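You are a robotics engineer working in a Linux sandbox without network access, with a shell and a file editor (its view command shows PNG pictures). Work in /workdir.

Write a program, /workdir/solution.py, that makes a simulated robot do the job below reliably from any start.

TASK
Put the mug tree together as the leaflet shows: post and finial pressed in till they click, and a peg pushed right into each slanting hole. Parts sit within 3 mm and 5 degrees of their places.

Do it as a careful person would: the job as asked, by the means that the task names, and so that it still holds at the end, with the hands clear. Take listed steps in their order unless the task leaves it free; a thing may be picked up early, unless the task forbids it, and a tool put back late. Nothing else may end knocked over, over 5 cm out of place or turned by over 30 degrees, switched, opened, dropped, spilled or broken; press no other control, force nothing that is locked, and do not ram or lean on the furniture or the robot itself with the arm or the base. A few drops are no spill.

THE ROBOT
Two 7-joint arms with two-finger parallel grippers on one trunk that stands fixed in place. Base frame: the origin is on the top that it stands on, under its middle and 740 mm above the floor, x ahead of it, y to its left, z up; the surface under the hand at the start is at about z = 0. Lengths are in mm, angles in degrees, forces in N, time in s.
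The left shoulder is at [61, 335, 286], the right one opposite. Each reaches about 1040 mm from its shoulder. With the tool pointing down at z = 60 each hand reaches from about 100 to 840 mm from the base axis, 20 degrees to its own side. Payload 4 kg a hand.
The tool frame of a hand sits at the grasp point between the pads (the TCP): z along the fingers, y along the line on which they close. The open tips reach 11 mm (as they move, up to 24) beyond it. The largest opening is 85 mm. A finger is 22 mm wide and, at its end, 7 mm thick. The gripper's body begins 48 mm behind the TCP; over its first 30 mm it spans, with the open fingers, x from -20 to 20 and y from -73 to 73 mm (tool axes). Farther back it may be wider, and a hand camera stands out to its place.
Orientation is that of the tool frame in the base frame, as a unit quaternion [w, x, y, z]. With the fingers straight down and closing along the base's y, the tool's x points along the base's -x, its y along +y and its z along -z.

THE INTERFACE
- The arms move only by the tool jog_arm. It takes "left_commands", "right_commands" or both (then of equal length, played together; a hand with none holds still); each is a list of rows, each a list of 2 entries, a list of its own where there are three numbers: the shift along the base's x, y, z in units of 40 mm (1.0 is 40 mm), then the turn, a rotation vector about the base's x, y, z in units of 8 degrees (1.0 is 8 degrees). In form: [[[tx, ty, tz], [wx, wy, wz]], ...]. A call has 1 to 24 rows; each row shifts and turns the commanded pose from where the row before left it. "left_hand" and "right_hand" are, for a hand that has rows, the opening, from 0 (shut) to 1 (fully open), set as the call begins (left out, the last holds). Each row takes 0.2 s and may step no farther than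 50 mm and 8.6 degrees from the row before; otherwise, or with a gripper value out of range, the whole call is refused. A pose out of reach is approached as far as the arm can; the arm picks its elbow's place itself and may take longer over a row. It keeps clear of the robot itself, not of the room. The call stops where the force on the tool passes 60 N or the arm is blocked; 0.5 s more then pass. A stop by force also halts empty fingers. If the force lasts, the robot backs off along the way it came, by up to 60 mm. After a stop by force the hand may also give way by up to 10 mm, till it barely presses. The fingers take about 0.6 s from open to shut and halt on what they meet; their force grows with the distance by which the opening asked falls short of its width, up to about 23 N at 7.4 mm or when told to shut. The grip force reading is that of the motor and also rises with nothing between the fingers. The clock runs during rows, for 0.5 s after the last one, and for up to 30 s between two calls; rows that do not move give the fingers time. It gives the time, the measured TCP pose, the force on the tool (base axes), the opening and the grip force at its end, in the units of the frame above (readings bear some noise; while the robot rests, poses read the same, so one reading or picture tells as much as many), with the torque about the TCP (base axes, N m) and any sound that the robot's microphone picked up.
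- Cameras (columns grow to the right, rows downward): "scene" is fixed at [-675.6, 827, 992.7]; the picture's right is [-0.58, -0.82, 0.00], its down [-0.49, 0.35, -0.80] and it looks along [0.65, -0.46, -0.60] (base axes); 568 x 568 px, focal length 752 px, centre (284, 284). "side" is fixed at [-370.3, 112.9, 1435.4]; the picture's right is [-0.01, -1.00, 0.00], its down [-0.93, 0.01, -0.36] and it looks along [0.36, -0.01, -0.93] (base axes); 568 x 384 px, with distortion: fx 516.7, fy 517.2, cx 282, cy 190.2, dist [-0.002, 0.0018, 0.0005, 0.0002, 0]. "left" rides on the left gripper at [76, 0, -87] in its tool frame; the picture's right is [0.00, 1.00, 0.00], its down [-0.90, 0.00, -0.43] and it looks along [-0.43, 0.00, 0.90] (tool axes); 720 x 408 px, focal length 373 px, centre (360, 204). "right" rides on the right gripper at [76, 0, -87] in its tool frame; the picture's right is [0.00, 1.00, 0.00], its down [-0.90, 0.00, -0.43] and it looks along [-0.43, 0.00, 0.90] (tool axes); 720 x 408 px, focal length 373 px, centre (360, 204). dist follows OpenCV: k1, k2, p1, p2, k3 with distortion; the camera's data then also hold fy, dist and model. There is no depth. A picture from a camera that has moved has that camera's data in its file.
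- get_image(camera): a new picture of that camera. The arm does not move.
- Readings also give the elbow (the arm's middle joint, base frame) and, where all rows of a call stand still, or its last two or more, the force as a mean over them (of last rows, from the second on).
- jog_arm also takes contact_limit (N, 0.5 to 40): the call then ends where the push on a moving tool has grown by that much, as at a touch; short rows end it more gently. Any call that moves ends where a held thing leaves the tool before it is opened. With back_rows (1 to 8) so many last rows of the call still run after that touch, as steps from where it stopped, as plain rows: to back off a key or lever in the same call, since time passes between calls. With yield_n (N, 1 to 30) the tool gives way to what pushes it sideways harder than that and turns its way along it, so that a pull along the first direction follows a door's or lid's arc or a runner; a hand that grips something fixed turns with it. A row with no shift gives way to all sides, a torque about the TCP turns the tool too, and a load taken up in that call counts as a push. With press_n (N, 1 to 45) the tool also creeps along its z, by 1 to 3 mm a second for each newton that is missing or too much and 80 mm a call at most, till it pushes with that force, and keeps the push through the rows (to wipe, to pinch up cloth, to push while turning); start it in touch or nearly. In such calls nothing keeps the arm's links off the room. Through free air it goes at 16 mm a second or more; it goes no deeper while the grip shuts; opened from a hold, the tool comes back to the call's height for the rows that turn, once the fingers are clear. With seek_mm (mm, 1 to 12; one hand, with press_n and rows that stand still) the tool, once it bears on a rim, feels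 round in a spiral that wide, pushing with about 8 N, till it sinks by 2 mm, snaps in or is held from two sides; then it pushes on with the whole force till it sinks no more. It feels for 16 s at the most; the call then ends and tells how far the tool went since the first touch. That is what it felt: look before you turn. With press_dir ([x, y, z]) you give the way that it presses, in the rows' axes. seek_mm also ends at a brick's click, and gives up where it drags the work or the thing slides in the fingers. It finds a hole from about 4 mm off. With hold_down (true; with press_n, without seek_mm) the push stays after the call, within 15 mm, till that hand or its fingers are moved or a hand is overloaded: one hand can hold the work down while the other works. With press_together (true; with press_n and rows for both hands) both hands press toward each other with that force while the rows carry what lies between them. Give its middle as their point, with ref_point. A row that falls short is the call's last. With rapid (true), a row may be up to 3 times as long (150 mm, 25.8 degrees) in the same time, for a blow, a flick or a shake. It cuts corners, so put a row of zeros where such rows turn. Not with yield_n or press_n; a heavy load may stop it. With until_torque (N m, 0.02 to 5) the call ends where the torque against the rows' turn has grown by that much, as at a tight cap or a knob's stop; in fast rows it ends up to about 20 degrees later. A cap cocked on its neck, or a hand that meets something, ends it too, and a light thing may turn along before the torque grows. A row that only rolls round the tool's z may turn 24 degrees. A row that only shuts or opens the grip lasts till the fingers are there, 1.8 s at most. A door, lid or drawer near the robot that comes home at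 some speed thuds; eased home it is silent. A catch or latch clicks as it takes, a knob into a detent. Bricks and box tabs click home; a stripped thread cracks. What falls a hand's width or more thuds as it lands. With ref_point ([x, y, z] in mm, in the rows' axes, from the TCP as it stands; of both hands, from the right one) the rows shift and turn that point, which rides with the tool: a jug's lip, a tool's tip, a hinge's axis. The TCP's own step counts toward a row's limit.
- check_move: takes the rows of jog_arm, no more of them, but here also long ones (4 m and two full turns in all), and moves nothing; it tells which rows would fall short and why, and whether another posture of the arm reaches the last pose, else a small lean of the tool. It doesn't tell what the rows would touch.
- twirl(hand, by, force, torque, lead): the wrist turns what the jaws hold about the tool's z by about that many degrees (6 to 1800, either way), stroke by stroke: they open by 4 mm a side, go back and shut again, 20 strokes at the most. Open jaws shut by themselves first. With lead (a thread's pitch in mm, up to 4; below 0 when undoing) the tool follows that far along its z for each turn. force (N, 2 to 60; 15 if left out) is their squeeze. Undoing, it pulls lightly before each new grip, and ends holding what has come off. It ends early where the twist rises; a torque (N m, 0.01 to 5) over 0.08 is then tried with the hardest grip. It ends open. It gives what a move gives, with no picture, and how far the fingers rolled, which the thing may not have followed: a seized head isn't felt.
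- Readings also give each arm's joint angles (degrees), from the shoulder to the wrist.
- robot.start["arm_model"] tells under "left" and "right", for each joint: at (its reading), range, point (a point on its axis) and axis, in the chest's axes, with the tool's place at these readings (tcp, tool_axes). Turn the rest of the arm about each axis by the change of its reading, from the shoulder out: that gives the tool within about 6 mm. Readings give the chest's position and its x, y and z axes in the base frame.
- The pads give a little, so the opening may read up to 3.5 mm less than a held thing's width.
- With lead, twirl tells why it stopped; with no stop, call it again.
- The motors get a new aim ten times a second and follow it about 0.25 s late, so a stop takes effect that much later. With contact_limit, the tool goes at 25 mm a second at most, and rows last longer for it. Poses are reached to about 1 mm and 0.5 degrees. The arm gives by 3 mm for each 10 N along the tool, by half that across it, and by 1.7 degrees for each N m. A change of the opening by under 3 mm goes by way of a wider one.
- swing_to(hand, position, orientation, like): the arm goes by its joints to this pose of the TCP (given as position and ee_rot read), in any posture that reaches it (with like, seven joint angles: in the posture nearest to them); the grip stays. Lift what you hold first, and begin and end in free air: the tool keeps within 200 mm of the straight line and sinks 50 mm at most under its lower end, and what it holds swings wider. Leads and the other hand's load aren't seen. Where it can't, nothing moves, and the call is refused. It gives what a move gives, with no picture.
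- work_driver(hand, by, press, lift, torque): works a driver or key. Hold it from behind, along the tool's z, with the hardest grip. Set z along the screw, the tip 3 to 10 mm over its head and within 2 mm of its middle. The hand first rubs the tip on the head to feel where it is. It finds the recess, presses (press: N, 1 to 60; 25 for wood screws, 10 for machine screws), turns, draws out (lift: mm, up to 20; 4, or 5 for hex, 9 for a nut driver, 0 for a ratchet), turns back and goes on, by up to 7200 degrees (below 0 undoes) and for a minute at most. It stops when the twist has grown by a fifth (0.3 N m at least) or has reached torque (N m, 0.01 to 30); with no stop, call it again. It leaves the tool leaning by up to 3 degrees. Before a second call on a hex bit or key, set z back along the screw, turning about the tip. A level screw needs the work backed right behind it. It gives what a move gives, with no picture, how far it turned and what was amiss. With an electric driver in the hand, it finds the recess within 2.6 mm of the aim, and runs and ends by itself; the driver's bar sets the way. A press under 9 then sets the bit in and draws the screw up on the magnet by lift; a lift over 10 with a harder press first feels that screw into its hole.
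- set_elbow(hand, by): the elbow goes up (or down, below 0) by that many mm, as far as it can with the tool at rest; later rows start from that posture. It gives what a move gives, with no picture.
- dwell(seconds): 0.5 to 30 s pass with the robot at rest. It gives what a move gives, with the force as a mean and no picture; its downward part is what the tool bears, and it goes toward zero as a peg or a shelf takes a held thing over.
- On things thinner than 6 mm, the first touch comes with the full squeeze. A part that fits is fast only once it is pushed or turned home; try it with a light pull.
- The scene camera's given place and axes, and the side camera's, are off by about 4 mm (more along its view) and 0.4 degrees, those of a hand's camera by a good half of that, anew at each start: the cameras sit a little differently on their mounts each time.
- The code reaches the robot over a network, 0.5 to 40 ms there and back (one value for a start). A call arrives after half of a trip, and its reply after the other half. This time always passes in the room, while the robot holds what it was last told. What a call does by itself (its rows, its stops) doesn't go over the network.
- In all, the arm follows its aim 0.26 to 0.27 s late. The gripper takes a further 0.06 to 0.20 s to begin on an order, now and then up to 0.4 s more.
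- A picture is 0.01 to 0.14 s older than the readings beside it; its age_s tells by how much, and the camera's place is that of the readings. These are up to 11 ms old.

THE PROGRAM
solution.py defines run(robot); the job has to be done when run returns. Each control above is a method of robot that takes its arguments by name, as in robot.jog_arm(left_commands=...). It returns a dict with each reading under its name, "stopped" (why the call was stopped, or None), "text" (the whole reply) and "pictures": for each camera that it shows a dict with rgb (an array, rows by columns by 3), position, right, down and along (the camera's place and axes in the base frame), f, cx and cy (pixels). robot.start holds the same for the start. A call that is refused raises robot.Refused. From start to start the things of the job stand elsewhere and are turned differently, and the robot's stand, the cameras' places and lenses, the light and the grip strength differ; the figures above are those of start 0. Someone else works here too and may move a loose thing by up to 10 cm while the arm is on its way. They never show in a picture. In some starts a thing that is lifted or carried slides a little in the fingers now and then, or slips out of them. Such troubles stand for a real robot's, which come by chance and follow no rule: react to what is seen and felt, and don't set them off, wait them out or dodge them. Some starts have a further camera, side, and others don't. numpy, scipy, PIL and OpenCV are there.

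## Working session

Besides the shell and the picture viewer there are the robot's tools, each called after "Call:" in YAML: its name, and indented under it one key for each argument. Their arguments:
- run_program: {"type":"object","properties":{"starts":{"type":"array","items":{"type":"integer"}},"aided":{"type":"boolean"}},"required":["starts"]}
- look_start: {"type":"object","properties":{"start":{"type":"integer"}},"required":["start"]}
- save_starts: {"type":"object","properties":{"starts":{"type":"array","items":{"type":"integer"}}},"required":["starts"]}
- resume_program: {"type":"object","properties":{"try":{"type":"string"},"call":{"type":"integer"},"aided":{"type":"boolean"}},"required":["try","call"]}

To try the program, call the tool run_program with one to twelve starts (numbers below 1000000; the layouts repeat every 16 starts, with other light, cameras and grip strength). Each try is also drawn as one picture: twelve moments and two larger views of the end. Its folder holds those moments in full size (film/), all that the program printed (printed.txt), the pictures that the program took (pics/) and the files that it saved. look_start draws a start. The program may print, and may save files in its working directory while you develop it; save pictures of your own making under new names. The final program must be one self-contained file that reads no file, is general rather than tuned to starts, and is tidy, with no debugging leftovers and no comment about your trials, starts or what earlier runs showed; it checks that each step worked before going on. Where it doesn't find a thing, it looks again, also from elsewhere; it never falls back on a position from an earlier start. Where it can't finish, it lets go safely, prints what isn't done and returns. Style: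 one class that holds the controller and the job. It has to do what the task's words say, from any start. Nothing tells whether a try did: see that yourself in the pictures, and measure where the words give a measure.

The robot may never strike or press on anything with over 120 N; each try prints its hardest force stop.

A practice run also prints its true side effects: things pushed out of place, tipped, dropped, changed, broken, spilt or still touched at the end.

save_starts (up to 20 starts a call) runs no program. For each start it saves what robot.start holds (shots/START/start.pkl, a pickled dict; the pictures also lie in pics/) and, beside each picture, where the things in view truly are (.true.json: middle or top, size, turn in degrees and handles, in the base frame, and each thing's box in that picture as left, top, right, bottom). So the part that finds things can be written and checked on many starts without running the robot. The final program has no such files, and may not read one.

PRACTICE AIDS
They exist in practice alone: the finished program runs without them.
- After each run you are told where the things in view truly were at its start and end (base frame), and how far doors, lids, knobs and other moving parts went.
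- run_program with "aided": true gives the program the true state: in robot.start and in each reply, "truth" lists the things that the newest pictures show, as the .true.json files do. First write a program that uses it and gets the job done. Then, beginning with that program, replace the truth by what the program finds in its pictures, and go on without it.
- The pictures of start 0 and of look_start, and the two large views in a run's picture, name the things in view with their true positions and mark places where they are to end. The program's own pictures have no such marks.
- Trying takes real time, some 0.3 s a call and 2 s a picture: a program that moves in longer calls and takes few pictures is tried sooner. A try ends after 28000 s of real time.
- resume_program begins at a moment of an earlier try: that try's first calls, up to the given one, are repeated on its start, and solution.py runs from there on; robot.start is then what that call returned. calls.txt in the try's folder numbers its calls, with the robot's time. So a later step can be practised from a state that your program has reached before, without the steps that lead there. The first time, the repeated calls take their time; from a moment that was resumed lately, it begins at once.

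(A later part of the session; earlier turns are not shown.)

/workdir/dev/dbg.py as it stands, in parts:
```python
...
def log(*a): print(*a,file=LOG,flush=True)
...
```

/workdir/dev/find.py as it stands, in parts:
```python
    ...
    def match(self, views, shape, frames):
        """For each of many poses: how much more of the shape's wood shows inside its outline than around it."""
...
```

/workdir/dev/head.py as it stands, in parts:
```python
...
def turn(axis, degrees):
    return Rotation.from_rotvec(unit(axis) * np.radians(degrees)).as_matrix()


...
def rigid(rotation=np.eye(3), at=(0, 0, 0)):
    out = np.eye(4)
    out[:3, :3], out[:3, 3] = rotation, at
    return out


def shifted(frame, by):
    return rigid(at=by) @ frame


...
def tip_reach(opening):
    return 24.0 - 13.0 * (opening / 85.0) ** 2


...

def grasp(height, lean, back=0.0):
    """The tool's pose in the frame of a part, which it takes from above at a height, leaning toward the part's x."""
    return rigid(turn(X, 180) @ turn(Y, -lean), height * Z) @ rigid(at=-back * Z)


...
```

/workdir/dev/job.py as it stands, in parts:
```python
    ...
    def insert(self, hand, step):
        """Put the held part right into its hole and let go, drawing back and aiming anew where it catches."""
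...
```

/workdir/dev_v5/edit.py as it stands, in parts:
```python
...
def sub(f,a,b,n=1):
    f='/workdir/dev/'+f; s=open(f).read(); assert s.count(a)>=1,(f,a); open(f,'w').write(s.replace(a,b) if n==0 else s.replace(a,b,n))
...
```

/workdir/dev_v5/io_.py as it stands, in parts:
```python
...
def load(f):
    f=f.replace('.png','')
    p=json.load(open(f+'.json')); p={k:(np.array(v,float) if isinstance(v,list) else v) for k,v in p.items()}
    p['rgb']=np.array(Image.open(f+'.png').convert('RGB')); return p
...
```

```bash
cd /workdir; cat dev/dbg.py dev/tail.py dev/inject.py dev/INJECT dev/ck.py dev/res.py dev/sum.py; cat dev/plan.py
```

```text
# ---- development helpers
import time, pickle, traceback, os
np.set_printoptions(precision=2, suppress=True, linewidth=200)
LOG=open('log.txt','w'); LOOKS=open('looks.pkl','wb')
def log(*a): print(*a,file=LOG,flush=True)
def extra(r): return [l for l in r['text'].split('\n') if not l.startswith(('left_','right_','chest','time_s')) and 'joints allow' not in l and not l.startswith(('head pan','stops so'))]
def tr(r,n='m'): return [(t['name'][-4:],t['centre'],t['yaw'],t['tilt']) for t in r.get('truth',[]) if t['name'].startswith(('mug','maple')) and n in t['name']]
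def brief(F): return f"{F[:3,3].round(1)} el {np.degrees(np.arcsin(np.clip(F[2,2],-1,1))):.1f} az {np.degrees(np.arctan2(F[1,2],F[0,2])):.1f} yaw {np.degrees(np.arctan2(F[1,0],F[0,0])):.1f}"
class Dev(MugTree):
    ncall=0; nfit=0; quiet=0; depth=0
    def call(s,c,**a):
        try: ret=super().call(c,**a)
        except Failed: s.ncall+=1; log('   LOST',s.ncall,extra(s.now)); raise
        s.ncall+=1; r=s.now
        if c=='dwell': return ret
        h=a.get('hand') or ('left' if 'left_commands' in a else 'right')
        d=''
        if c=='swing_to' and abs(s.joints(h)-a['like']).max()>8: d=f"dq {s.joints(h)-a['like']}"
        log('   ',s.ncall,c[:5],h[0],*[f'{k}={float(v):.2f}' for k,v in a.items() if k not in('hand','position','orientation','like','press_dir') and 'commands' not in k],f"t={r['time_s']}",r[h+'_position'],'F',r[h+'_force'],'o',r[h+'_opening'],'q',np.round(s.joints(h)).astype(int).tolist(),d,extra(r) or '')
        return ret
    def fit(s,views,bodies,*a,**k):
        fr,sh=super().fit(views,bodies,*a,**k)
        if s.quiet: return fr,sh
        s.nfit+=1
        for j,(b,F) in enumerate(zip(bodies,fr)):
            c=carry(F,b['shape']['length']/2*Z); T=[t for t in s.now.get('truth',[]) if b['shape']['name'] in t['name'] and t['name'].startswith('m')]
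            if b['shape']['name']=='tree': c=carry(F,126*Z); T=[t for t in s.now.get('truth',[]) if t['name']=='mug tree post']
            t=min(T,key=lambda t:np.linalg.norm(c-t['centre'])) if T else None
            log(f"  fit{s.nfit}",[v['n'] for v in views][:3],b['shape']['name'],brief(F),f"share {sh[j]:.2f}/{s.dbg['expected'][j]:.0f}",'d',s.dbg['state'][12+7*j:18+7*j],t and f"err {(c-t['centre']).round(1)} {t['tilt']} {t['yaw']}")
        if len(views)<=3:
            out=[]; keep=s.mount; s.mount=s.dbg['mount']
            for v in views:
                im=v['rgb'].astype(np.uint8)[...,::-1].copy(); im[v['sight']<150]//=2
                for (w,m),es in zip(s.dbg['marks'],np.split(s.dbg['miss'],np.cumsum([len(m['miss']) for _,m in s.dbg['marks']]))):
                    if w['n']==v['n']:
                        for q,e in zip(m['at']+es[:,None]*m['normals'],es): cv2.circle(im,tuple(int(round(x*16)) for x in q),12,(0,255,0) if abs(e)<1.2 else (0,0,255),-1,cv2.LINE_AA,4)
                out.append(im)
            s.mount=keep; cv2.imwrite(f'fit{s.nfit:03d}.jpg',np.hstack(out))
        return fr,sh
    def candidates(s,views,shape,ground):
        s.quiet=1; r=sorted(super().candidates(views,shape,ground),key=lambda r:-r[0]); s.quiet=0
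        log('  cand',shape['name'],[(round(float(a),2),F[:3,3].round().tolist(),round(float(F[2,2]),1)) for a,F in r[:8]]); return r
    def swing_to_best(s,h,j,c,p):
        log('  best',h,p,np.sort(c)[:3],np.isfinite(c).sum(),len(c)); return super().swing_to_best(h,j,c,p)
    def view(s,h,p):
        v=super().view(h,p); s.ncall+=1; v['n']=s.ncall
        pickle.dump(dict(n=s.ncall,hand=h,now={k:x for k,x in s.now.items() if k!='pictures'},given=v['given'],state={k:getattr(s,k) for k in('mount','mount_doubt','tree','done','table_tint')},held={k:(p['shape']['name'],p['grasp']) for k,p in s.held.items()}),LOOKS); LOOKS.flush()
        return v
    def measure(s,h,v,tilt=None,**k):
        super().measure(h,v,tilt,**k)
        if tilt: log('  tip',carry(np.linalg.inv(s.hole(s.step)),s.carried(h)[:3,3]),'lean',np.degrees((np.linalg.inv(s.hole(s.step))@s.carried(h))[:2,2]),'tree tilt',np.degrees(s.tree[:2,2]))
    def in_hole(s,v,step):
        s.quiet=len(v)>2 or len(s.done)<2 and step!=getattr(s,'step',0); F=super().in_hole(v,step); s.quiet=0
        if F is None: return F
        return F
    def judge(s,step,F,**k):
        super().judge(step,F,**k)
        if F is None: return
        R=np.linalg.inv(s.seat(step))@F; c=carry(F,44.5*Z); T=[t for t in s.now.get('truth',[]) if t['name']=='maple peg' and np.linalg.norm(c-t['centre'])<8]; r=''
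        if T and step in PEG_STEPS:
            h=bearing(T[0]['yaw']); x=(h-Z*(h@F[:3,2])/F[2,2])@pose(c,F[:3,2],s.hole(step)[:3,0])[:3,:3]
            r=f"TRUE tilt {T[0]['tilt']} roll {(np.degrees(np.arctan2(x[1],x[0]))+15)%30-15:+.1f} tree {[round((t['yaw']-np.degrees(np.arctan2(s.tree[1,0],s.tree[0,0]))+90)%180-90,1) for t in s.now['truth'] if t['name']=='mug tree post']}".replace('np.float64','')
        log('  judge',step,'OK ' if step in s.done else 'BAD',R[:3,3].round(1),f'sag {-np.degrees(R[0,2]):.2f} aside {np.degrees(R[1,2]):+.2f}',r)
    def effort(s,t):
        r=super().effort(t); log('  effort',r); return r
def traced(name):
    f=getattr(Dev,name)
    def g(s,*a,**k):
        t=time.process_time(); log('>',name,*[x for x in a if isinstance(x,str)],f"call {s.ncall} t={s.now['time_s']}")
        try: return f(s,*a,**k)
        except Failed as e:
            if not hasattr(e,'told'): log('FAILED',name,e); e.told=1
            raise
        finally:
            if name in('survey','carry_out'): log('<',name,f'cpu {time.process_time()-t:.1f}')
    setattr(Dev,name,g)
for n in 'survey inspect fetch put_back turn_tree offer slide press draw_out carry_out'.split(): traced(n)
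def run(robot):
    s=Dev(robot); t=time.time()
    try: s.assemble()
    except Exception: log(traceback.format_exc()); print(traceback.format_exc()[-600:])
    log('END',sorted(s.done),time.time()-t,time.process_time(),tr(s.now))
_co=Dev.carry_out
def _carry_out(s,step):
    d={k:v for k,v in s.__dict__.items() if k not in('robot','now','dbg','relief')}; d['relief']=s.relief.astype(np.float16)
    d['loose']={k:dict(p,shape=p['shape']['name']) for k,p in s.loose.items()}; d['held']={k:dict(p,shape=p['shape']['name']) for k,p in s.held.items()}
    import gzip; s.step=step
    if CHECK: pickle.dump(d,gzip.open(f'ck{s.ncall}.gz','wb',1))
    return _co(s,step)
Dev.carry_out=_carry_out; CHECK=False
def rolls(r):
    T=r.get('truth',[]); p=[t for t in T if t['name']=='mug tree post']
    if not p: return ''
    c=np.array(p[0]['centre']); o={}
    for t in T:
        d=np.array(t['centre'])-c
        if t['name']=='maple peg' and np.hypot(*d[:2])<47 and t['centre'][2]>100:
            az=np.degrees(np.arctan2(d[1],d[0])); k=int(round((az-p[0]['yaw'])/60))%6; e=np.radians(t['yaw']-p[0]['yaw']-60*k)
            o[(0,2,4,1,3,5)[k]]=f"{t['tilt']}/{(np.degrees(np.arctan2(np.sin(e),-np.cos(e)/np.cos(np.radians(t['tilt']))))+15)%30-15:+3.0f}"
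    return f"t={r['time_s']:.0f} yaw {p[0]['yaw']:.0f} "+' '.join(o.get(k,'  --  ') for k in range(6))


def run(robot):
    MugTree(robot).assemble()

# ---- injected troubles, by the foot's true place
PLAN=eval(open('/workdir/dev/INJECT').read())
def _plan(s):
    if not hasattr(s,'plan_'):
        foot=[t for t in s.robot.start['truth'] if t['name']=='mug tree foot']
        c=np.array(foot[0]['centre'][:2]) if foot else s.tree[:2,3]
        FEET={0:(175,17),1:(238,19),2:(172,40),3:(202,56),4:(188,8),5:(245,37),6:(162,46),7:(223,22),8:(161,31),9:(128,35),10:(254,19),11:(143,45),12:(206,32),13:(171,25),14:(158,12),15:(204,-442)}
        lay=min(FEET,key=lambda k:np.linalg.norm(c-FEET[k])); s.plan_=list(PLAN.get(lay,[])); log('INJECT layout',lay,s.plan_)
    return s.plan_
def _due(s,kind,step):
    for p in _plan(s):
        if p[0]==kind and p[1]==step: s.plan_.remove(p); log('INJECT',p); print('INJECT',p); return p
def _drop(s,hand):
    s.now=s.robot.jog_arm(**{hand+'_commands':[[[0,0,0],[0,0,0]]]*3,hand+'_hand':0.7}); s.ncall+=1
    s.grip(hand,0)
_offer=Dev.offer
def _offer2(s,hand,step):
    if _due(s,'drop',step): _drop(s,hand)
    if p:=_due(s,'dropat',step):
        s.go_to_any(hand,[rigid(s.tool(hand)[:3,:3],s.tree[:3,3]+p[2]) @ rigid(turn(Z,a)) for a in range(0,360,30)],0,'inject'); _drop(s,hand)
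    if p:=_due(s,'tree',step): s.set_tree(shifted(s.tree,p[2]))
    return _offer(s,hand,step)
Dev.offer=_offer2
_wh=Dev.watch_hole
def _wh2(s,hand,step,*a):
    if hand in s.held and _due(s,'dropfar',step): _drop(s,hand)
    return _wh(s,hand,step,*a)
Dev.watch_hole=_wh2
_fetch=Dev.fetch
def _fetch2(s,step):
    if p:=_due(s,'part',step):
        for n,q in list(s.loose.items()):
            if q['shape'] is STEPS[step]['shape']: s.note(n,q['shape'],shifted(q['frame'],p[2]))
    return _fetch(s,step)
Dev.fetch=_fetch2
{0:[('drop','lower peg 2'),('part','finial',(12,9,0))],
 1:[('dropfar','middle peg 1'),('part','post',(0,60,0))],
 2:[('drop','post'),('part','lower peg 1',(20,15,0))],
 4:[('dropfar','finial'),('tree','post',(10,-15,0))],
 7:[('dropat','middle peg 2',(-20,110,260)),('tree','post',(-40,60,0))],
 10:[('dropfar','upper peg 2'),('part','post',(14,0,0))],
 11:[('drop','finial'),('part','upper peg 1',(-40,50,0))],
 15:[('dropfar','post'),('tree','finial',(15,15,0))]}
CHECK=True
CHECK=True
def run(robot):
    import gzip
    class R: pass
    s=Dev.__new__(Dev); s.robot,s.now=robot,robot.start; t=time.time()
    s.__dict__.update(pickle.load(gzip.open(RESUME,'rb'))); s.relief=s.relief.astype(np.float32)
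    for d in (s.loose,s.held):
        for p in d.values(): p['shape']=globals()[p['shape'].upper()]
    sb,sv=s.stand_back,s.survey
    def once(name):
        def f(): del s.__dict__[name]
        s.__dict__[name]=f
    once('stand_back'); once('survey')
    try: s.assemble()
    except Exception: log(traceback.format_exc()); print(traceback.format_exc()[-600:])
    log('END',sorted(s.done),time.time()-t,time.process_time(),tr(s.now))
import sys,re,glob
for r in sorted(glob.glob(f'/workdir/runs/{sys.argv[1]}_start*')):
    L=open(r+'/log.txt').read().split('\n'); print('==',r.split('/')[-1], 'carry',sum(l.startswith('> carry_out') for l in L),'offer',sum(l.startswith('> offer') for l in L),'draw',sum(l.startswith('> draw_out') for l in L),'survey',sum(l.startswith('> survey') for l in L),'inspect',sum(l.startswith('> inspect') for l in L), [l[l.find(']')+1:][:36] for l in L if l.startswith('END')])
    last={}; cur=''
    for i,l in enumerate(L):
        if l.startswith('> '): cur=l
        if l.startswith('FAILED') or l.startswith('Traceback'): print('  ',i,l[:150],'|',cur)
        if l.startswith('  judge'):
            m=re.match(r'  judge (.*?) (OK |BAD)(.*)',l); last[m[1]]=m[2]+m[3]
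            if m[2]=='BAD' and len(sys.argv)>2: print('  ',i,l[8:130],'|',cur[:20])
    print('   final:',' | '.join(v[:3].strip()+' '+' '.join(re.findall(r'sag (\S+) aside (\S+)',v)[0])+' '+'/'.join((re.findall(r'tilt (\S+) roll (\S+)',v) or [()])[0]) for k,v in last.items() if 'peg' in k))
"""offline kinematic regression: python3 plan.py seed0 seed1"""
import os
os.environ['OMP_NUM_THREADS']=os.environ['OPENBLAS_NUM_THREADS']='1'
from off import *
import gzip, traceback, io, contextlib
SRC=os.environ.get('SRC','/workdir/dev')
g={}; exec(compile(''.join(open(f'{SRC}/{f}.py').read() for f in ('head','shapes','core','see','find','job')),'src','exec'),g)
globals().update({k:v for k,v in g.items() if not k.startswith('__')})
Failed=g.get('Failed',RuntimeError)
def layouts():
    out={}
    for r in sorted(glob.glob('/workdir/cks/*.gz')): out[int(os.path.basename(r)[:-3])]=r
    return out
class Sim(MugTree):
    verbose=0
    def setup(s,ck,seed,jitter):
        rng=s.rng=np.random.default_rng(seed); s.random=np.random.default_rng(seed+1)
        d=pickle.load(gzip.open(ck,'rb')); s.ck=d; s.events=[]; s.true_in=set(); s.nroute=0; s.worst={}
        k=rng.integers((-4,-12),(7,13))*jitter; s.off=np.array([k[0]*CELL,k[1]*CELL,0])
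        s.true_relief=ndimage.shift(d['relief'].astype(np.float32),(k[0],k[1],0),order=0,mode='nearest')
        s.true_loose={n:dict(shape=g[p['shape'].upper()],frame=shifted(p['frame'],s.off)) for n,p in d['loose'].items()}
        s.true_tree=shifted(d['tree'],s.off); s.true_bounds=d['bounds']+(0,max(-s.off[1],0),max(s.off[1],0)); s.yawed=False
        stands=np.vstack([s.stand_balls(h) for h in HANDS]); s.relief=None
        b=np.vstack([carry(s.true_tree,TRUNK['balls'])]+[carry(p['frame'],p['shape']['balls']) for p in s.true_loose.values()])
        return s.room(b[None],stands,['table'])[0]>8 or not jitter
    def ev(s,*a):
        s.events.append(' '.join(map(str,a)))
        if s.verbose: print('  !!',*a)
    def look(s,hand): return dict(hand=hand,given=s.tool(hand)@rigid(CAMERA_AXES,CAMERA_AT))
    def both_views(s,at_once=False): return [s.look(h) for h in HANDS]
    def past_tree(s,v): return v
    def fit(s,views,bodies,*a,**k): return [b['frame'] for b in bodies],[1]*len(bodies)
    def measure(s,*a,**k): pass
    def chart(s,views): s.fence(s.true_bounds[0],-s.true_bounds[1],s.true_bounds[2]); return None,None
    def find_foot(s,v,gr): return (s.true_tree if s.tree is None else s.tree)[:3,3]
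    def set_relief(s,h): s.relief=s.true_relief
    def find_parts(s,v,gr):
        for n,p in s.true_loose.items(): s.note(n,p['shape'],p['frame'])
        return True
    def locate_tree(s,views,span=0,learn=False):
        if 'post' in s.done and not s.yawed: s.yawed=True; s.tree=s.tree@rigid(turn(Z,s.rng.uniform(0,360)))
        s.set_tree(s.tree)
    def in_hole(s,views,step):
        if step not in s.true_in: return None
        if step in PEG_STEPS and (step in s.sagging): return s.rest(step,1.4)
        return s.rest(step)
    def press(s,hand,step):
        s.heard='snap'; return super().press(hand,step) or True
    def insert(s,hand,step):
        n=s.held[hand]['name']; r=super().insert(hand,step); s.true_in.add(step); s.true_loose.pop(n,None)
        s.sagging=getattr(s,'sagging',set())-{step}
        if s.rng.random()<0.06: s.sagging.add(step)
        if step=='finial' and s.rng.random()<0.5: s.sagging.add(PEG_STEPS[s.rng.integers(6)])
        return r
    def take(s,hand,tool,width,opening,what): s.robot.width=width-1; return super().take(hand,tool,width,opening,what)
    def route(s,hand,goal,*a,**k):
        t=time.process_time(); r=super().route(hand,goal,*a,**k); s.nroute+=1
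        s.rt=getattr(s,'rt',Counter()); s.rt[a[0],r is not None]+=1; s.rtime=getattr(s,'rtime',0)+time.process_time()-t
        if r is None and a[0]==2: s.ev('noroute',hand,s.purpose,f'{time.process_time()-t:.0f}s')
        return r
    def swing_to_best(s,h,j,c,p,*a,**k):
        s.purpose=p; c=np.array(c); key=p.split(' the ')[0]; s.worst[key]=min(s.worst.get(key,999),int(np.isfinite(c).sum()))
        if s.verbose: print('  best',h,p,np.sort(c)[:3],np.isfinite(c).sum(),len(c))
        try:
            r=super().swing_to_best(h,j,c,p,*a,**k)
            if key=='watch from' and s.held: s.wcost=max(getattr(s,'wcost',0),c[r])
            return r
        except Failed:
            s.ev('NOWAY',h,p,getattr(s,'step',''),np.isfinite(c).sum()); 
            if not os.path.exists(f'/tmp/fail_{s.tag}.pkl'): pickle.dump((s.now,{k:v for k,v in s.__dict__.items() if k not in('robot','ck','true_relief')},h,j,c,p),open(f'/tmp/fail_{s.tag}.pkl','wb'))
            raise
    def carry_out(s,step):
        s.step=step
        if s.verbose: print('>',step)
        return super().carry_out(step)
    def turn_tree(s):
        b=s.tree.copy(); r=super().turn_tree()
        if abs(b-s.tree).max()>0.01: s.turns=getattr(s,'turns',0)+1
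        return r
class Fake2(Fake):
    width=0
    def jog_arm(s,**k):
        o={h:k.pop(h+'_hand') for h in HANDS if h+'_hand' in k}; super().jog_arm(**k)
        for h,v in o.items(): s.now[h+'_opening']=85*v if v else s.width
        for h in HANDS:
            if h+'_commands' in k and s.m.slack(h,np.array(s.now[h+'_joint angles']))<-10: s.m.ev('limit',h,s.m.purpose,np.round(s.now[h+'_joint angles']))
        return s.now
def trial(seed,verbose=0):
    L=layouts(); lay=sorted(L)[seed%len(L)]; t=time.process_time()
    for k in range(50):
        R=Fake2(lay); s=Sim(R); R.m=s; s.verbose=verbose; s.tag=seed
        if s.setup(L[lay],seed*100+k,seed>=len(L)): break
    if os.path.exists(f'/tmp/fail_{seed}.pkl'): os.remove(f'/tmp/fail_{seed}.pkl')
    out=io.StringIO()
    with contextlib.redirect_stdout(sys.stdout if verbose else out):
        try: s.assemble()
        except Exception: print(traceback.format_exc())
    txt=out.getvalue().strip().split('\n')
    print(f"{seed:4d} L{lay:2d} tree {s.true_tree[:2,3].round()} {'OK  ' if len(s.done)==8 else 'FAIL'} swings {R.nswing} turns {getattr(s,'turns',0)} cpu {time.process_time()-t:.0f} route {s.rtime:.0f}s {[(s.rt[e,True],s.rt[e,False]) for e in range(3)]} watch {s.worst.get('watch from')} {s.wcost:.1f}",txt[:-1][:4] or '',s.events[:6] or '',flush=True)
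    return s
if __name__=='__main__':
    if sys.argv[1]=='v': trial(int(sys.argv[2]),1)
    elif sys.argv[1]=='l':
        for seed in sys.argv[2:]: trial(int(seed))
    else:
        for seed in range(*map(int,sys.argv[1:])): trial(seed)
```

```bash
cd /workdir; cat dev/off.py dev/rp.py dev/t30.py; for s in 32 39 43; do grep -n "cand peg" runs/035_start$s/log.txt | head -3 | cut -c1-330; done; cat /tmp/planA.txt
```

```text
import sys,glob,pickle,time,os,subprocess
sys.path.insert(0,'/workdir/dev'); sys.path.insert(0,'/workdir')
from io_ import load
from mont import mont
import numpy as np, cv2
np.set_printoptions(precision=2, suppress=True, linewidth=200)
def offline(start,*files):
    src=''.join(open('/workdir/dev/'+f+'.py').read() for f in ('head','shapes')+files)
    g={}; exec(compile(src,'src','exec'),g)
    class R: pass
    R.start=pickle.load(open(f'/workdir/shots/{start}/start.pkl','rb')); R.Refused=KeyError
    return g,g['MugTree'](R)
from scipy.spatial.transform import Rotation
class Fake:
    """kinematic stand-in"""
    class Refused(Exception): pass
    def __init__(s,start):
        import json
        s.start=pickle.load(open(f'/workdir/shots/{start}/start.pkl','rb')); s.now=dict(s.start); s.m=None
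        seen={}
        for f in glob.glob(f'/workdir/shots/{start}/pics/*.true.json'):
            for t in json.load(open(f))['things']: seen[t['name'],tuple(t['centre'])]=t
        s.start['truth']=list(seen.values()); s.nswing=0
    def put(s,h,q):
        T=s.m.forward(s.m.arms[h],np.array([q]))[0][0]; x,y,z,w=Rotation.from_matrix(T[:3,:3]).as_quat()
        s.now=dict(s.now); s.now.update({h+'_position':T[:3,3].round(1).tolist(),h+'_ee_rot':[w,x,y,z],h+'_joint angles':list(q),h+'_elbow':s.m.forward(s.m.arms[h],np.array([q]))[1][0,3],'text':'','stopped':None}); s.now['time_s']+=1; return s.now
    def swing_to(s,hand,position,orientation,like): s.nswing+=1; return s.put(hand,like)
    def dwell(s,seconds): return s.now
    def get_image(s,camera): return s.start
    def jog_arm(s,**k):
        for h in('left','right'):
            if h+'_commands' in k:
                q=np.array(s.now[h+'_joint angles'],float)[None]; T=s.m.forward(s.m.arms[h],q)[0][0]
                for t,w in k[h+'_commands']:
                    T[:3,3]+=np.array(t)*40; T[:3,:3]=Rotation.from_rotvec(np.array(w)*8,degrees=True).as_matrix()@T[:3,:3]
                    q,_=s.m.converge(h,q,T,4)
                s.put(h,q[0])
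                if h+'_hand' in k: s.now[h+'_opening']=85*k[h+'_hand']
        return s.now

def overlay(s,views,crop=None,k=2):
    """pictures with the last fit's marks"""
    out=[]
    for v in views:
        im=cv2.resize(v['rgb'].astype(np.uint8),None,fx=k,fy=k,interpolation=cv2.INTER_CUBIC); allp=[]
        keep=s.mount; s.mount=s.dbg['mount']
        for _,w,m,_ in s.dbg['marks']:
            if w is not v: continue
            p=s.project(v,m['points']); ok=np.zeros(len(p),bool); ok[m['found']]=abs(m['miss'])<1.2; allp.append(p)
            for q,o in zip(p,ok): cv2.circle(im,tuple(int(round(x)) for x in ((q+0.5)*k-0.5)*16),16,(0,255,0) if o else (255,0,0),-1,cv2.LINE_AA,4)
        s.mount=keep
        if crop and sum(map(len,allp)):
            c=(np.vstack(allp).min(0)+np.vstack(allp).max(0))/2*k; im=cv2.getRectSubPix(im,crop,tuple(c))
        out.append(im)
    return out
"""replay of views from a run"""
from off import *
from t22 import looks
import gzip
class Replay:
    def __init__(s,run,start=0):
        s.run=run; s.L={L['n']:L for L in looks(run)}; s.g,s.s=offline(start,'core','see','find','job')
        s.files=sorted(f for f in glob.glob(run+'/pics/*.png') if not os.path.basename(f).startswith('000')); s.files.sort(key=lambda f:int(os.path.basename(f).split('_')[0]))
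    def at(r,n):
        s,g,L=r.s,r.g,r.L[n]; s.now=L['now']; s.__dict__.update(pickle.loads(pickle.dumps(L['state'])))
        s.held={h:dict(shape=g[a.upper()],grasp=G,width=16,opening=36) for h,(a,G) in L['held'].items()}
        if s.tree is not None: s.set_tree(s.tree)
        return s
    def pic(r,n):
        k=sorted(r.L).index(n); return load(r.files[k])
    def view(r,n):
        keep=r.s.now; r.s.now=r.L[n]['now']; v=r.s.view(r.L[n]['hand'],r.pic(n)); r.s.now=keep; v['n']=n; return v
from rp import *
import sys
def restore(run,start,n):
    r=Replay(run,start); s,g=r.s,r.g
    d=pickle.load(gzip.open(f'{run}/ck{n}.gz','rb')); s.__dict__.update(d); s.relief=s.relief.astype(np.float32)
    for dd in (s.loose,s.held):
        for p in dd.values(): p['shape']=g[p['shape'].upper()]
    k=min(m for m in r.L if m>n); s.now=r.L[k]['now']
    return r,s,g
if __name__=='__main__':
  for run,st,n in (('/workdir/runs/030_start3',3,41),('/workdir/runs/030_start3',3,71),('/workdir/runs/030_start5',5,41),('/workdir/runs/030_start9',9,41)):
    r,s,g=restore(run,st,n)
    name=[k for k in s.loose if k.startswith('post')][0]; F=s.loose[name]['frame']; print(run,n,F[:3,3].round(1),F[:3,2].round(3))
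    frames=g['spun'](F,np.arange(0,360,6))
    for height,width,leans in g['POST']['grasps'][1:]:
        own=np.vstack([g['hand_balls'](width+9),g['hand_balls'](width)[:12]])
        for lean in leans:
            o=[]
            for back in (0,4,8,12,15,17.5):
                T=frames@g['grasp'](height,lean,back)
                room=s.room(g['carry'](T,own),np.vstack([s.stand_balls(h) for h in g['HANDS']]),[name]); o.append(f'{room.max():5.1f}')
            print('   ',height,lean,*o)
36:  cand peg [(1.22, [112.0, 239.0, -0.0], 1.0), (1.2, [121.0, 185.0, 0.0], 1.0), (1.18, [66.0, 176.0, 0.0], 1.0), (0.94, [58.0, 230.0, 0.0], 1.0), (0.88, [10.0, 167.0, 9.0], 1.0), (0.79, [4.0, 221.0, 1.0], 1.0), (0.47, [6.0, -140.0, 4.0], 1.0), (0.38, [-5.0, 344.0, 3.0], 1.0)]
186:  cand peg [(1.28, [120.0, 185.0, -1.0], 1.0), (1.18, [112.0, 239.0, -1.0], 1.0), (1.0, [66.0, 176.0, -0.0], 1.0), (0.94, [10.0, 167.0, -0.0], 1.0), (0.85, [57.0, 229.0, 0.0], 1.0), (0.51, [2.0, 222.0, 0.0], 1.0), (0.43, [5.0, -138.0, 6.0], 1.0)]
209:  cand peg [(1.22, [120.0, 185.0, -1.0], 1.0), (1.17, [112.0, 239.0, -1.0], 1.0), (0.86, [65.0, 176.0, 13.0], 1.0), (0.84, [10.0, 167.0, -0.0], 1.0), (0.83, [57.0, 229.0, -0.0], 1.0), (0.68, [4.0, 221.0, 6.0], 1.0), (0.34, [-9.0, 362.0, 0.0], 1.0)]
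36:  cand peg [(1.11, [248.0, 213.0, -0.0], 1.0), (1.08, [180.0, 176.0, 0.0], 1.0), (1.07, [127.0, 193.0, 1.0], 1.0), (1.07, [233.0, 161.0, 0.0], 1.0), (1.03, [196.0, 229.0, 0.0], 1.0), (1.03, [143.0, 245.0, -1.0], 1.0)]
89:  cand peg [(1.27, [248.0, 213.0, -0.0], 1.0), (1.2, [195.0, 229.0, -0.0], 1.0), (1.19, [233.0, 161.0, 0.0], 1.0), (1.11, [142.0, 245.0, 0.0], 1.0), (1.1, [180.0, 177.0, 0.0], 1.0), (1.05, [127.0, 193.0, 1.0], 1.0), (0.26, [175.0, -285.0, 0.0], 0.1), (0.25, [183.0, -185.0, 16.0], -0.1)]
390:  cand peg [(0.84, [143.0, 245.0, -0.0], 1.0), (0.81, [127.0, 193.0, 14.0], 1.0), (0.71, [203.0, 128.0, 1.0], 1.0)]
37:  cand peg [(1.14, [158.0, 187.0, 1.0], 1.0), (1.14, [152.0, 241.0, 1.0], 1.0), (1.09, [103.0, 181.0, 1.0], 1.0), (1.05, [97.0, 235.0, 1.0], 1.0), (1.02, [49.0, 174.0, 1.0], 1.0), (0.91, [42.0, 228.0, 2.0], 1.0), (0.48, [65.0, -106.0, -6.0], 1.0)]
436:  cand peg [(0.71, [46.0, 178.0, 0.0], 1.0), (0.43, [66.0, -102.0, 2.0], 1.0)]
  27 L11 tree [153.  50.] OK   swings 133 turns 1 cpu 94 route 28s [(82, 27), (0, 9), (2, 1)] watch 36 2.7  ['noroute left take the lower peg 2 5s']
  32 L 0 tree [205. -43.] OK   swings 131 turns 1 cpu 71 route 7s [(84, 2), (0, 0), (0, 0)] watch 34 2.6  
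```

```bash
cd /workdir; python3 - <<'E'
import re,glob,ast,collections
Z=collections.defaultdict(list)
for f in glob.glob('runs/03[345]_start*/log.txt'):
    seen=set()
    for l in open(f):
        m=re.match(r'  cand (\w+) (.*)',l)
        if m and m[1] not in seen:
            seen.add(m[1]); L=ast.literal_eval(m[2])
            for sc,p,z in L[:6 if m[1]=='peg' else 1]:
                if z>0.9: Z[m[1]].append(int(p[2]))
for k,v in Z.items(): print(k,sorted(collections.Counter(v).items()))
E
```

```text
post [(0, 3), (1, 12), (2, 2), (3, 3), (6, 1)]
peg [(-1, 6), (0, 57), (1, 71), (2, 6), (6, 1), (7, 1), (9, 1), (10, 1)]
finial [(0, 4), (1, 7), (2, 1), (8, 2), (9, 9), (10, 1)]
```

```bash
cd /workdir; python3 - <<'E'
import json,glob
for s in range(16):
    seen={}
    for f in glob.glob(f'shots/{s}/pics/*.true.json'):
        for t in json.load(open(f))['things']: seen[t['name'],tuple(t['centre'])]=t
    o=[]
    for (n,c),t in sorted(seen.items()):
        if 'peg' in n and any('peg' in x for x in o): continue
        if any(k in n for k in ('peg','finial','post','board','block')): o.append(f"{n[-12:]} z{c[2]} {t.get('size')} t{t.get('tilt')}")
    print(s,' | '.join(o))
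E
grep -n "cand finial\|cand post" runs/03[45]_start*/log.txt | cut -c1-170 | awk -F: '!s[$1 substr($3,1,12)]++' | head -40
```

```text
0 maple finial z24.0 [28.0, 28.0, 47.0] t0 | maple peg z45.0 [16.0, 16.0, 89.0] t0 | ug tree post z120.0 [44.0, 44.0, 240.0] t0
1 maple finial z32.0 [28.0, 28.0, 47.0] t0 | maple peg z45.0 [16.0, 16.0, 89.0] t0 | ug tree post z120.0 [44.0, 44.0, 240.0] t0
2 dowel board z9.0 [100.0, 160.0, 18.0] t0 | maple finial z32.0 [28.0, 28.0, 47.0] t0 | maple peg z45.0 [16.0, 16.0, 89.0] t0 | ug tree post z120.0 [44.0, 44.0, 240.0] t0
3 maple finial z32.0 [28.0, 28.0, 47.0] t0 | maple peg z45.0 [16.0, 16.0, 89.0] t0 | ug tree post z20.0 [44.0, 44.0, 240.0] t91 | post board z9.0 [90.0, 160.0, 18.0] t0
4 maple finial z32.0 [28.0, 28.0, 47.0] t0 | maple peg z45.0 [16.0, 16.0, 89.0] t0 | ug tree post z120.0 [44.0, 44.0, 240.0] t0
5 maple finial z32.0 [28.0, 28.0, 47.0] t0 | maple peg z45.0 [16.0, 16.0, 89.0] t0 | ug tree post z20.0 [44.0, 44.0, 240.0] t91 | post board z9.0 [90.0, 160.0, 18.0] t0
6 maple finial z24.0 [28.0, 28.0, 47.0] t0 | maple peg z45.0 [16.0, 16.0, 89.0] t0 | ug tree post z120.0 [44.0, 44.0, 240.0] t0
7 maple finial z24.0 [28.0, 28.0, 47.0] t0 | maple peg z45.0 [16.0, 16.0, 89.0] t0 | ug tree post z120.0 [44.0, 44.0, 240.0] t0
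8 dowel board z9.0 [100.0, 160.0, 18.0] t0 | maple finial z24.0 [28.0, 28.0, 47.0] t0 | maple peg z45.0 [16.0, 16.0, 89.0] t0 | ug tree post z120.0 [44.0, 44.0, 240.0] t0 | post board z9.0 [90.0, 160.0, 18.0] t0
9 maple finial z24.0 [28.0, 28.0, 47.0] t0 | maple peg z45.0 [16.0, 16.0, 89.0] t0 | ug tree post z21.0 [44.0, 44.0, 240.0] t91 | post board z9.0 [90.0, 160.0, 18.0] t0
10 maple finial z24.0 [28.0, 28.0, 47.0] t0 | maple peg z45.0 [16.0, 16.0, 89.0] t0 | ug tree post z120.0 [44.0, 44.0, 240.0] t0 | post board z9.0 [90.0, 160.0, 18.0] t0
11 ft peg board z20.0 [60.0, 200.0, 40.0] t0 | maple finial z32.0 [28.0, 28.0, 47.0] t0 | ug tree post z120.0 [44.0, 44.0, 240.0] t0
12 dowel board z9.0 [100.0, 160.0, 18.0] t0 | maple finial z32.0 [28.0, 28.0, 47.0] t0 | maple peg z45.0 [16.0, 16.0, 89.0] t0 | ug tree post z120.0 [44.0, 44.0, 240.0] t0
13 dowel board z9.0 [100.0, 160.0, 18.0] t0 | maple finial z32.0 [28.0, 28.0, 47.0] t0 | maple peg z45.0 [16.0, 16.0, 89.0] t0 | ug tree post z120.0 [44.0, 44.0, 240.0] t0
14 dowel board z9.0 [100.0, 160.0, 18.0] t0 | maple finial z32.0 [28.0, 28.0, 47.0] t0 | maple peg z45.0 [16.0, 16.0, 89.0] t0 | ug tree post z122.0 [44.0, 44.0, 240.0] t0 | post board z9.0 [90.0, 160.0, 18.0] t0
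15 maple finial z24.0 [28.0, 28.0, 47.0] t0 | maple peg z45.0 [16.0, 16.0, 89.0] t0 | ug tree post z120.0 [44.0, 44.0, 240.0] t0
runs/034_start12/log.txt:37:  cand post [(1.21, [255.0, -153.0, 1.0], 1.0)]
runs/034_start12/log.txt:39:  cand finial [(1.3, [25.0, -146.0, 9.0], 1.0), (0.84, [52.0, -135.0, 45.0], -0.2), (0.78, [-3.0, -156.0, 25.0], 0.2), (0.65, [-4.0, -145.0, 3
runs/034_start13/log.txt:35:  cand post [(1.25, [278.0, -157.0, 1.0], 1.0), (0.39, [278.0, -173.0, 2.0], 1.0)]
runs/034_start13/log.txt:37:  cand finial [(1.33, [53.0, -138.0, 9.0], 1.0), (0.82, [75.0, -118.0, 42.0], -0.1), (0.79, [30.0, -157.0, 26.0], 0.1), (0.74, [29.0, -154.0, 
runs/034_start14/log.txt:35:  cand post [(1.17, [184.0, -169.0, 3.0], 1.0)]
runs/034_start14/log.txt:37:  cand finial [(1.15, [103.0, -166.0, 9.0], 1.0), (0.76, [93.0, -191.0, 27.0], 0.3), (0.69, [111.0, -143.0, 36.0], -0.0), (0.56, [78.0, -176.0
runs/034_start3/log.txt:33:  cand post [(1.38, [339.0, -71.0, 23.0], -0.0), (1.36, [339.0, -71.0, 23.0], -0.0), (0.83, [357.0, 169.0, 23.0], -0.0), (0.65, [356.0, 163.0, 
runs/034_start3/log.txt:35:  cand finial [(1.32, [123.0, -179.0, 8.0], 1.0), (0.92, [136.0, -153.0, 42.0], -0.2), (0.84, [137.0, -153.0, 40.0], -0.1), (0.78, [109.0, -205
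runs/034_start5/log.txt:37:  cand post [(1.38, [157.0, -102.0, 23.0], -0.0), (1.35, [157.0, -102.0, 23.0], -0.0), (0.82, [161.0, 139.0, 24.0], -0.0), (0.68, [164.0, 137.0
runs/034_start5/log.txt:39:  cand finial [(1.31, [194.0, -158.0, 9.0], 1.0), (0.77, [214.0, -137.0, 41.0], -0.1), (0.71, [174.0, -178.0, 28.0], 0.1), (0.68, [184.0, -184.
runs/034_start6/log.txt:35:  cand post [(1.28, [132.0, -225.0, 0.0], 1.0)]
runs/034_start6/log.txt:37:  cand finial [(1.15, [-1.0, -239.0, 1.0], 1.0), (0.76, [17.0, -215.0, 28.0], 0.1), (0.72, [-23.0, -258.0, 16.0], 0.1), (0.71, [-16.0, -254.0, 
runs/034_start8/log.txt:36:  cand post [(1.3, [151.0, -206.0, 1.0], 1.0)]
runs/034_start8/log.txt:38:  cand finial [(1.14, [81.0, -227.0, 1.0], 1.0), (0.7, [93.0, -201.0, 32.0], -0.1), (0.66, [66.0, -256.0, 16.0], 0.1), (0.63, [69.0, -256.0, 19
runs/034_start9/log.txt:36:  cand post [(1.37, [278.0, -53.0, 24.0], -0.0), (1.32, [278.0, -53.0, 24.0], -0.0), (0.78, [269.0, 188.0, 24.0], -0.0), (0.71, [268.0, 187.0, 
runs/034_start9/log.txt:38:  cand finial [(1.33, [-2.0, -151.0, 2.0], 1.0), (0.94, [-31.0, -158.0, 18.0], 0.0), (0.82, [16.0, -146.0, 21.0], -0.1), (0.79, [-22.0, -157.0,
runs/035_start32/log.txt:35:  cand post [(1.32, [233.0, -263.0, 0.0], 1.0)]
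runs/035_start32/log.txt:37:  cand finial [(1.34, [0.0, -144.0, -0.0], 1.0), (0.83, [20.0, -148.0, 24.0], -0.2), (0.78, [-29.0, -140.0, 18.0], 0.0), (0.75, [28.0, -146.0,
runs/035_start33/log.txt:35:  cand post [(1.16, [250.0, -107.0, 1.0], 1.0)]
runs/035_start33/log.txt:37:  cand finial [(1.31, [17.0, -128.0, 9.0], 1.0), (0.8, [-8.0, -116.0, 21.0], 0.3), (0.76, [-11.0, -128.0, 26.0], 0.2), (0.72, [45.0, -132.0, 3
runs/035_start34/log.txt:36:  cand post [(1.21, [270.0, -228.0, 2.0], 1.0), (0.47, [439.0, -135.0, 5.0], 1.0), (0.36, [427.0, -106.0, 5.0], 1.0), (0.34, [422.0, -100.0, -
runs/035_start34/log.txt:38:  cand finial [(1.27, [33.0, -188.0, 9.0], 1.0), (0.78, [14.0, -206.0, 28.0], 0.2), (0.74, [50.0, -169.0, 35.0], 0.0), (0.72, [15.0, -212.0, 2
runs/035_start36/log.txt:35:  cand post [(1.24, [264.0, -210.0, 2.0], 1.0)]
runs/035_start36/log.txt:37:  cand finial [(1.28, [68.0, -146.0, 10.0], 1.0), (0.77, [95.0, -134.0, 40.0], -0.0), (0.71, [39.0, -149.0, 32.0], 0.2), (0.68, [48.0, -167.0,
runs/035_start39/log.txt:35:  cand post [(1.11, [238.0, -108.0, 1.0], 1.0)]
runs/035_start39/log.txt:37:  cand finial [(1.22, [181.0, -220.0, 1.0], 1.0), (0.62, [198.0, -243.0, 36.0], -0.2), (0.62, [158.0, -201.0, 31.0], 0.0), (0.6, [209.0, -211.
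runs/035_start42/log.txt:35:  cand post [(1.23, [303.0, -149.0, 1.0], 1.0)]
runs/035_start42/log.txt:37:  cand finial [(1.38, [134.0, -267.0, 0.0], 1.0), (0.86, [142.0, -239.0, 31.0], -0.1), (0.7, [144.0, -244.0, 24.0], 0.0), (0.68, [121.0, -293.
runs/035_start43/log.txt:36:  cand post [(1.26, [279.0, -47.0, 1.0], 1.0)]
runs/035_start43/log.txt:38:  cand finial [(1.33, [60.0, -107.0, 8.0], 1.0), (0.75, [34.0, -122.0, 29.0], 0.1), (0.72, [35.0, -123.0, 25.0], 0.1), (0.67, [78.0, -94.0, 32
runs/035_start63/log.txt:34:  cand post [(0.55, [212.0, -740.0, 6.0], 1.0), (0.28, [221.0, -642.0, 21.0], -0.0), (0.27, [204.0, -905.0, 35.0], -0.0), (0.27, [223.0, -632.
runs/035_start63/log.txt:36:  cand finial [(1.4, [115.0, -777.0, 1.0], 1.0), (1.05, [124.0, -750.0, 28.0], 0.1), (0.95, [121.0, -762.0, 21.0], -0.1), (0.94, [105.0, -808.
```

```bash
cd /workdir; cp -r dev dev_v6; python3 - <<'E'
import sys
sys.path.insert(0,'/workdir/dev')
from edit import *
print(open('/workdir/dev/edit.py').read())
sub('head','''def grasp(height, lean, back=0.0):
    """The tool's pose in the frame of a part, which it takes from above at a height, leaning toward the part's x."""
    return rigid(turn(X, 180) @ turn(Y, -lean), height * Z) @ rigid(at=-back * Z)
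''','''def grasp(height, lean):
    """The tool's pose in the frame of a part, which it takes from above at a height, leaning toward the part's x."""
    return rigid(turn(X, 180) @ turn(Y, -lean), height * Z)


def pinch(height, lean, width, depth):
    """Such a grasp with the corners of the fingertips alone, which reach only by a depth past the part's axis."""
    corner = np.array([-7 * np.sign(lean * (90 - abs(lean))), 0, tip_reach(width) - 4])
    return shifted(grasp(height, lean), np.sign(lean) * (4 - depth) * X) @ rigid(at=-corner)
''')
E
cat /tmp/planA.txt
```

```text
import re
def sub(f,a,b,n=1):
    f='/workdir/dev/'+f; s=open(f).read(); assert s.count(a)>=1,(f,a); open(f,'w').write(s.replace(a,b) if n==0 else s.replace(a,b,n))
def method(f,name,new):
    f='/workdir/dev/'+f; s=open(f).read(); m=re.search(r'    def '+name+r'\(.*?(?=\n\n    (def|#|@)|\n*\Z)',s,re.S); assert m,name
    open(f,'w').write(s[:m.start()]+new.strip('\n')+s[m.end():] if new else s[:m.start()]+s[m.end()+2:])

  27 L11 tree [153.  50.] OK   swings 133 turns 1 cpu 94 route 28s [(82, 27), (0, 9), (2, 1)] watch 36 2.7  ['noroute left take the lower peg 2 5s']
  32 L 0 tree [205. -43.] OK   swings 131 turns 1 cpu 71 route 7s [(84, 2), (0, 0), (0, 0)] watch 34 2.6  
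  33 L 1 tree [238.  54.] OK   swings 148 turns 1 cpu 81 route 21s [(80, 39), (4, 1), (0, 0)] watch 21 2.8  
  11 L11 tree [143.  45.] OK   swings 127 turns 1 cpu 61 route 12s [(77, 23), (1, 1), (0, 0)] watch 37 2.6  Traceback (most recent call last):
  File "<stdin>", line 5, in <module>
  File "/workdir/dev/edit.py", line 3, in sub
    f='/workdir/dev/'+f; s=open(f).read(); assert s.count(a)>=1,(f,a); open(f,'w').write(s.replace(a,b) if n==0 else s.replace(a,b,n))
                           ~~~~^^^
FileNotFoundError: [Errno 2] No such file or directory: '/workdir/dev/head'
```

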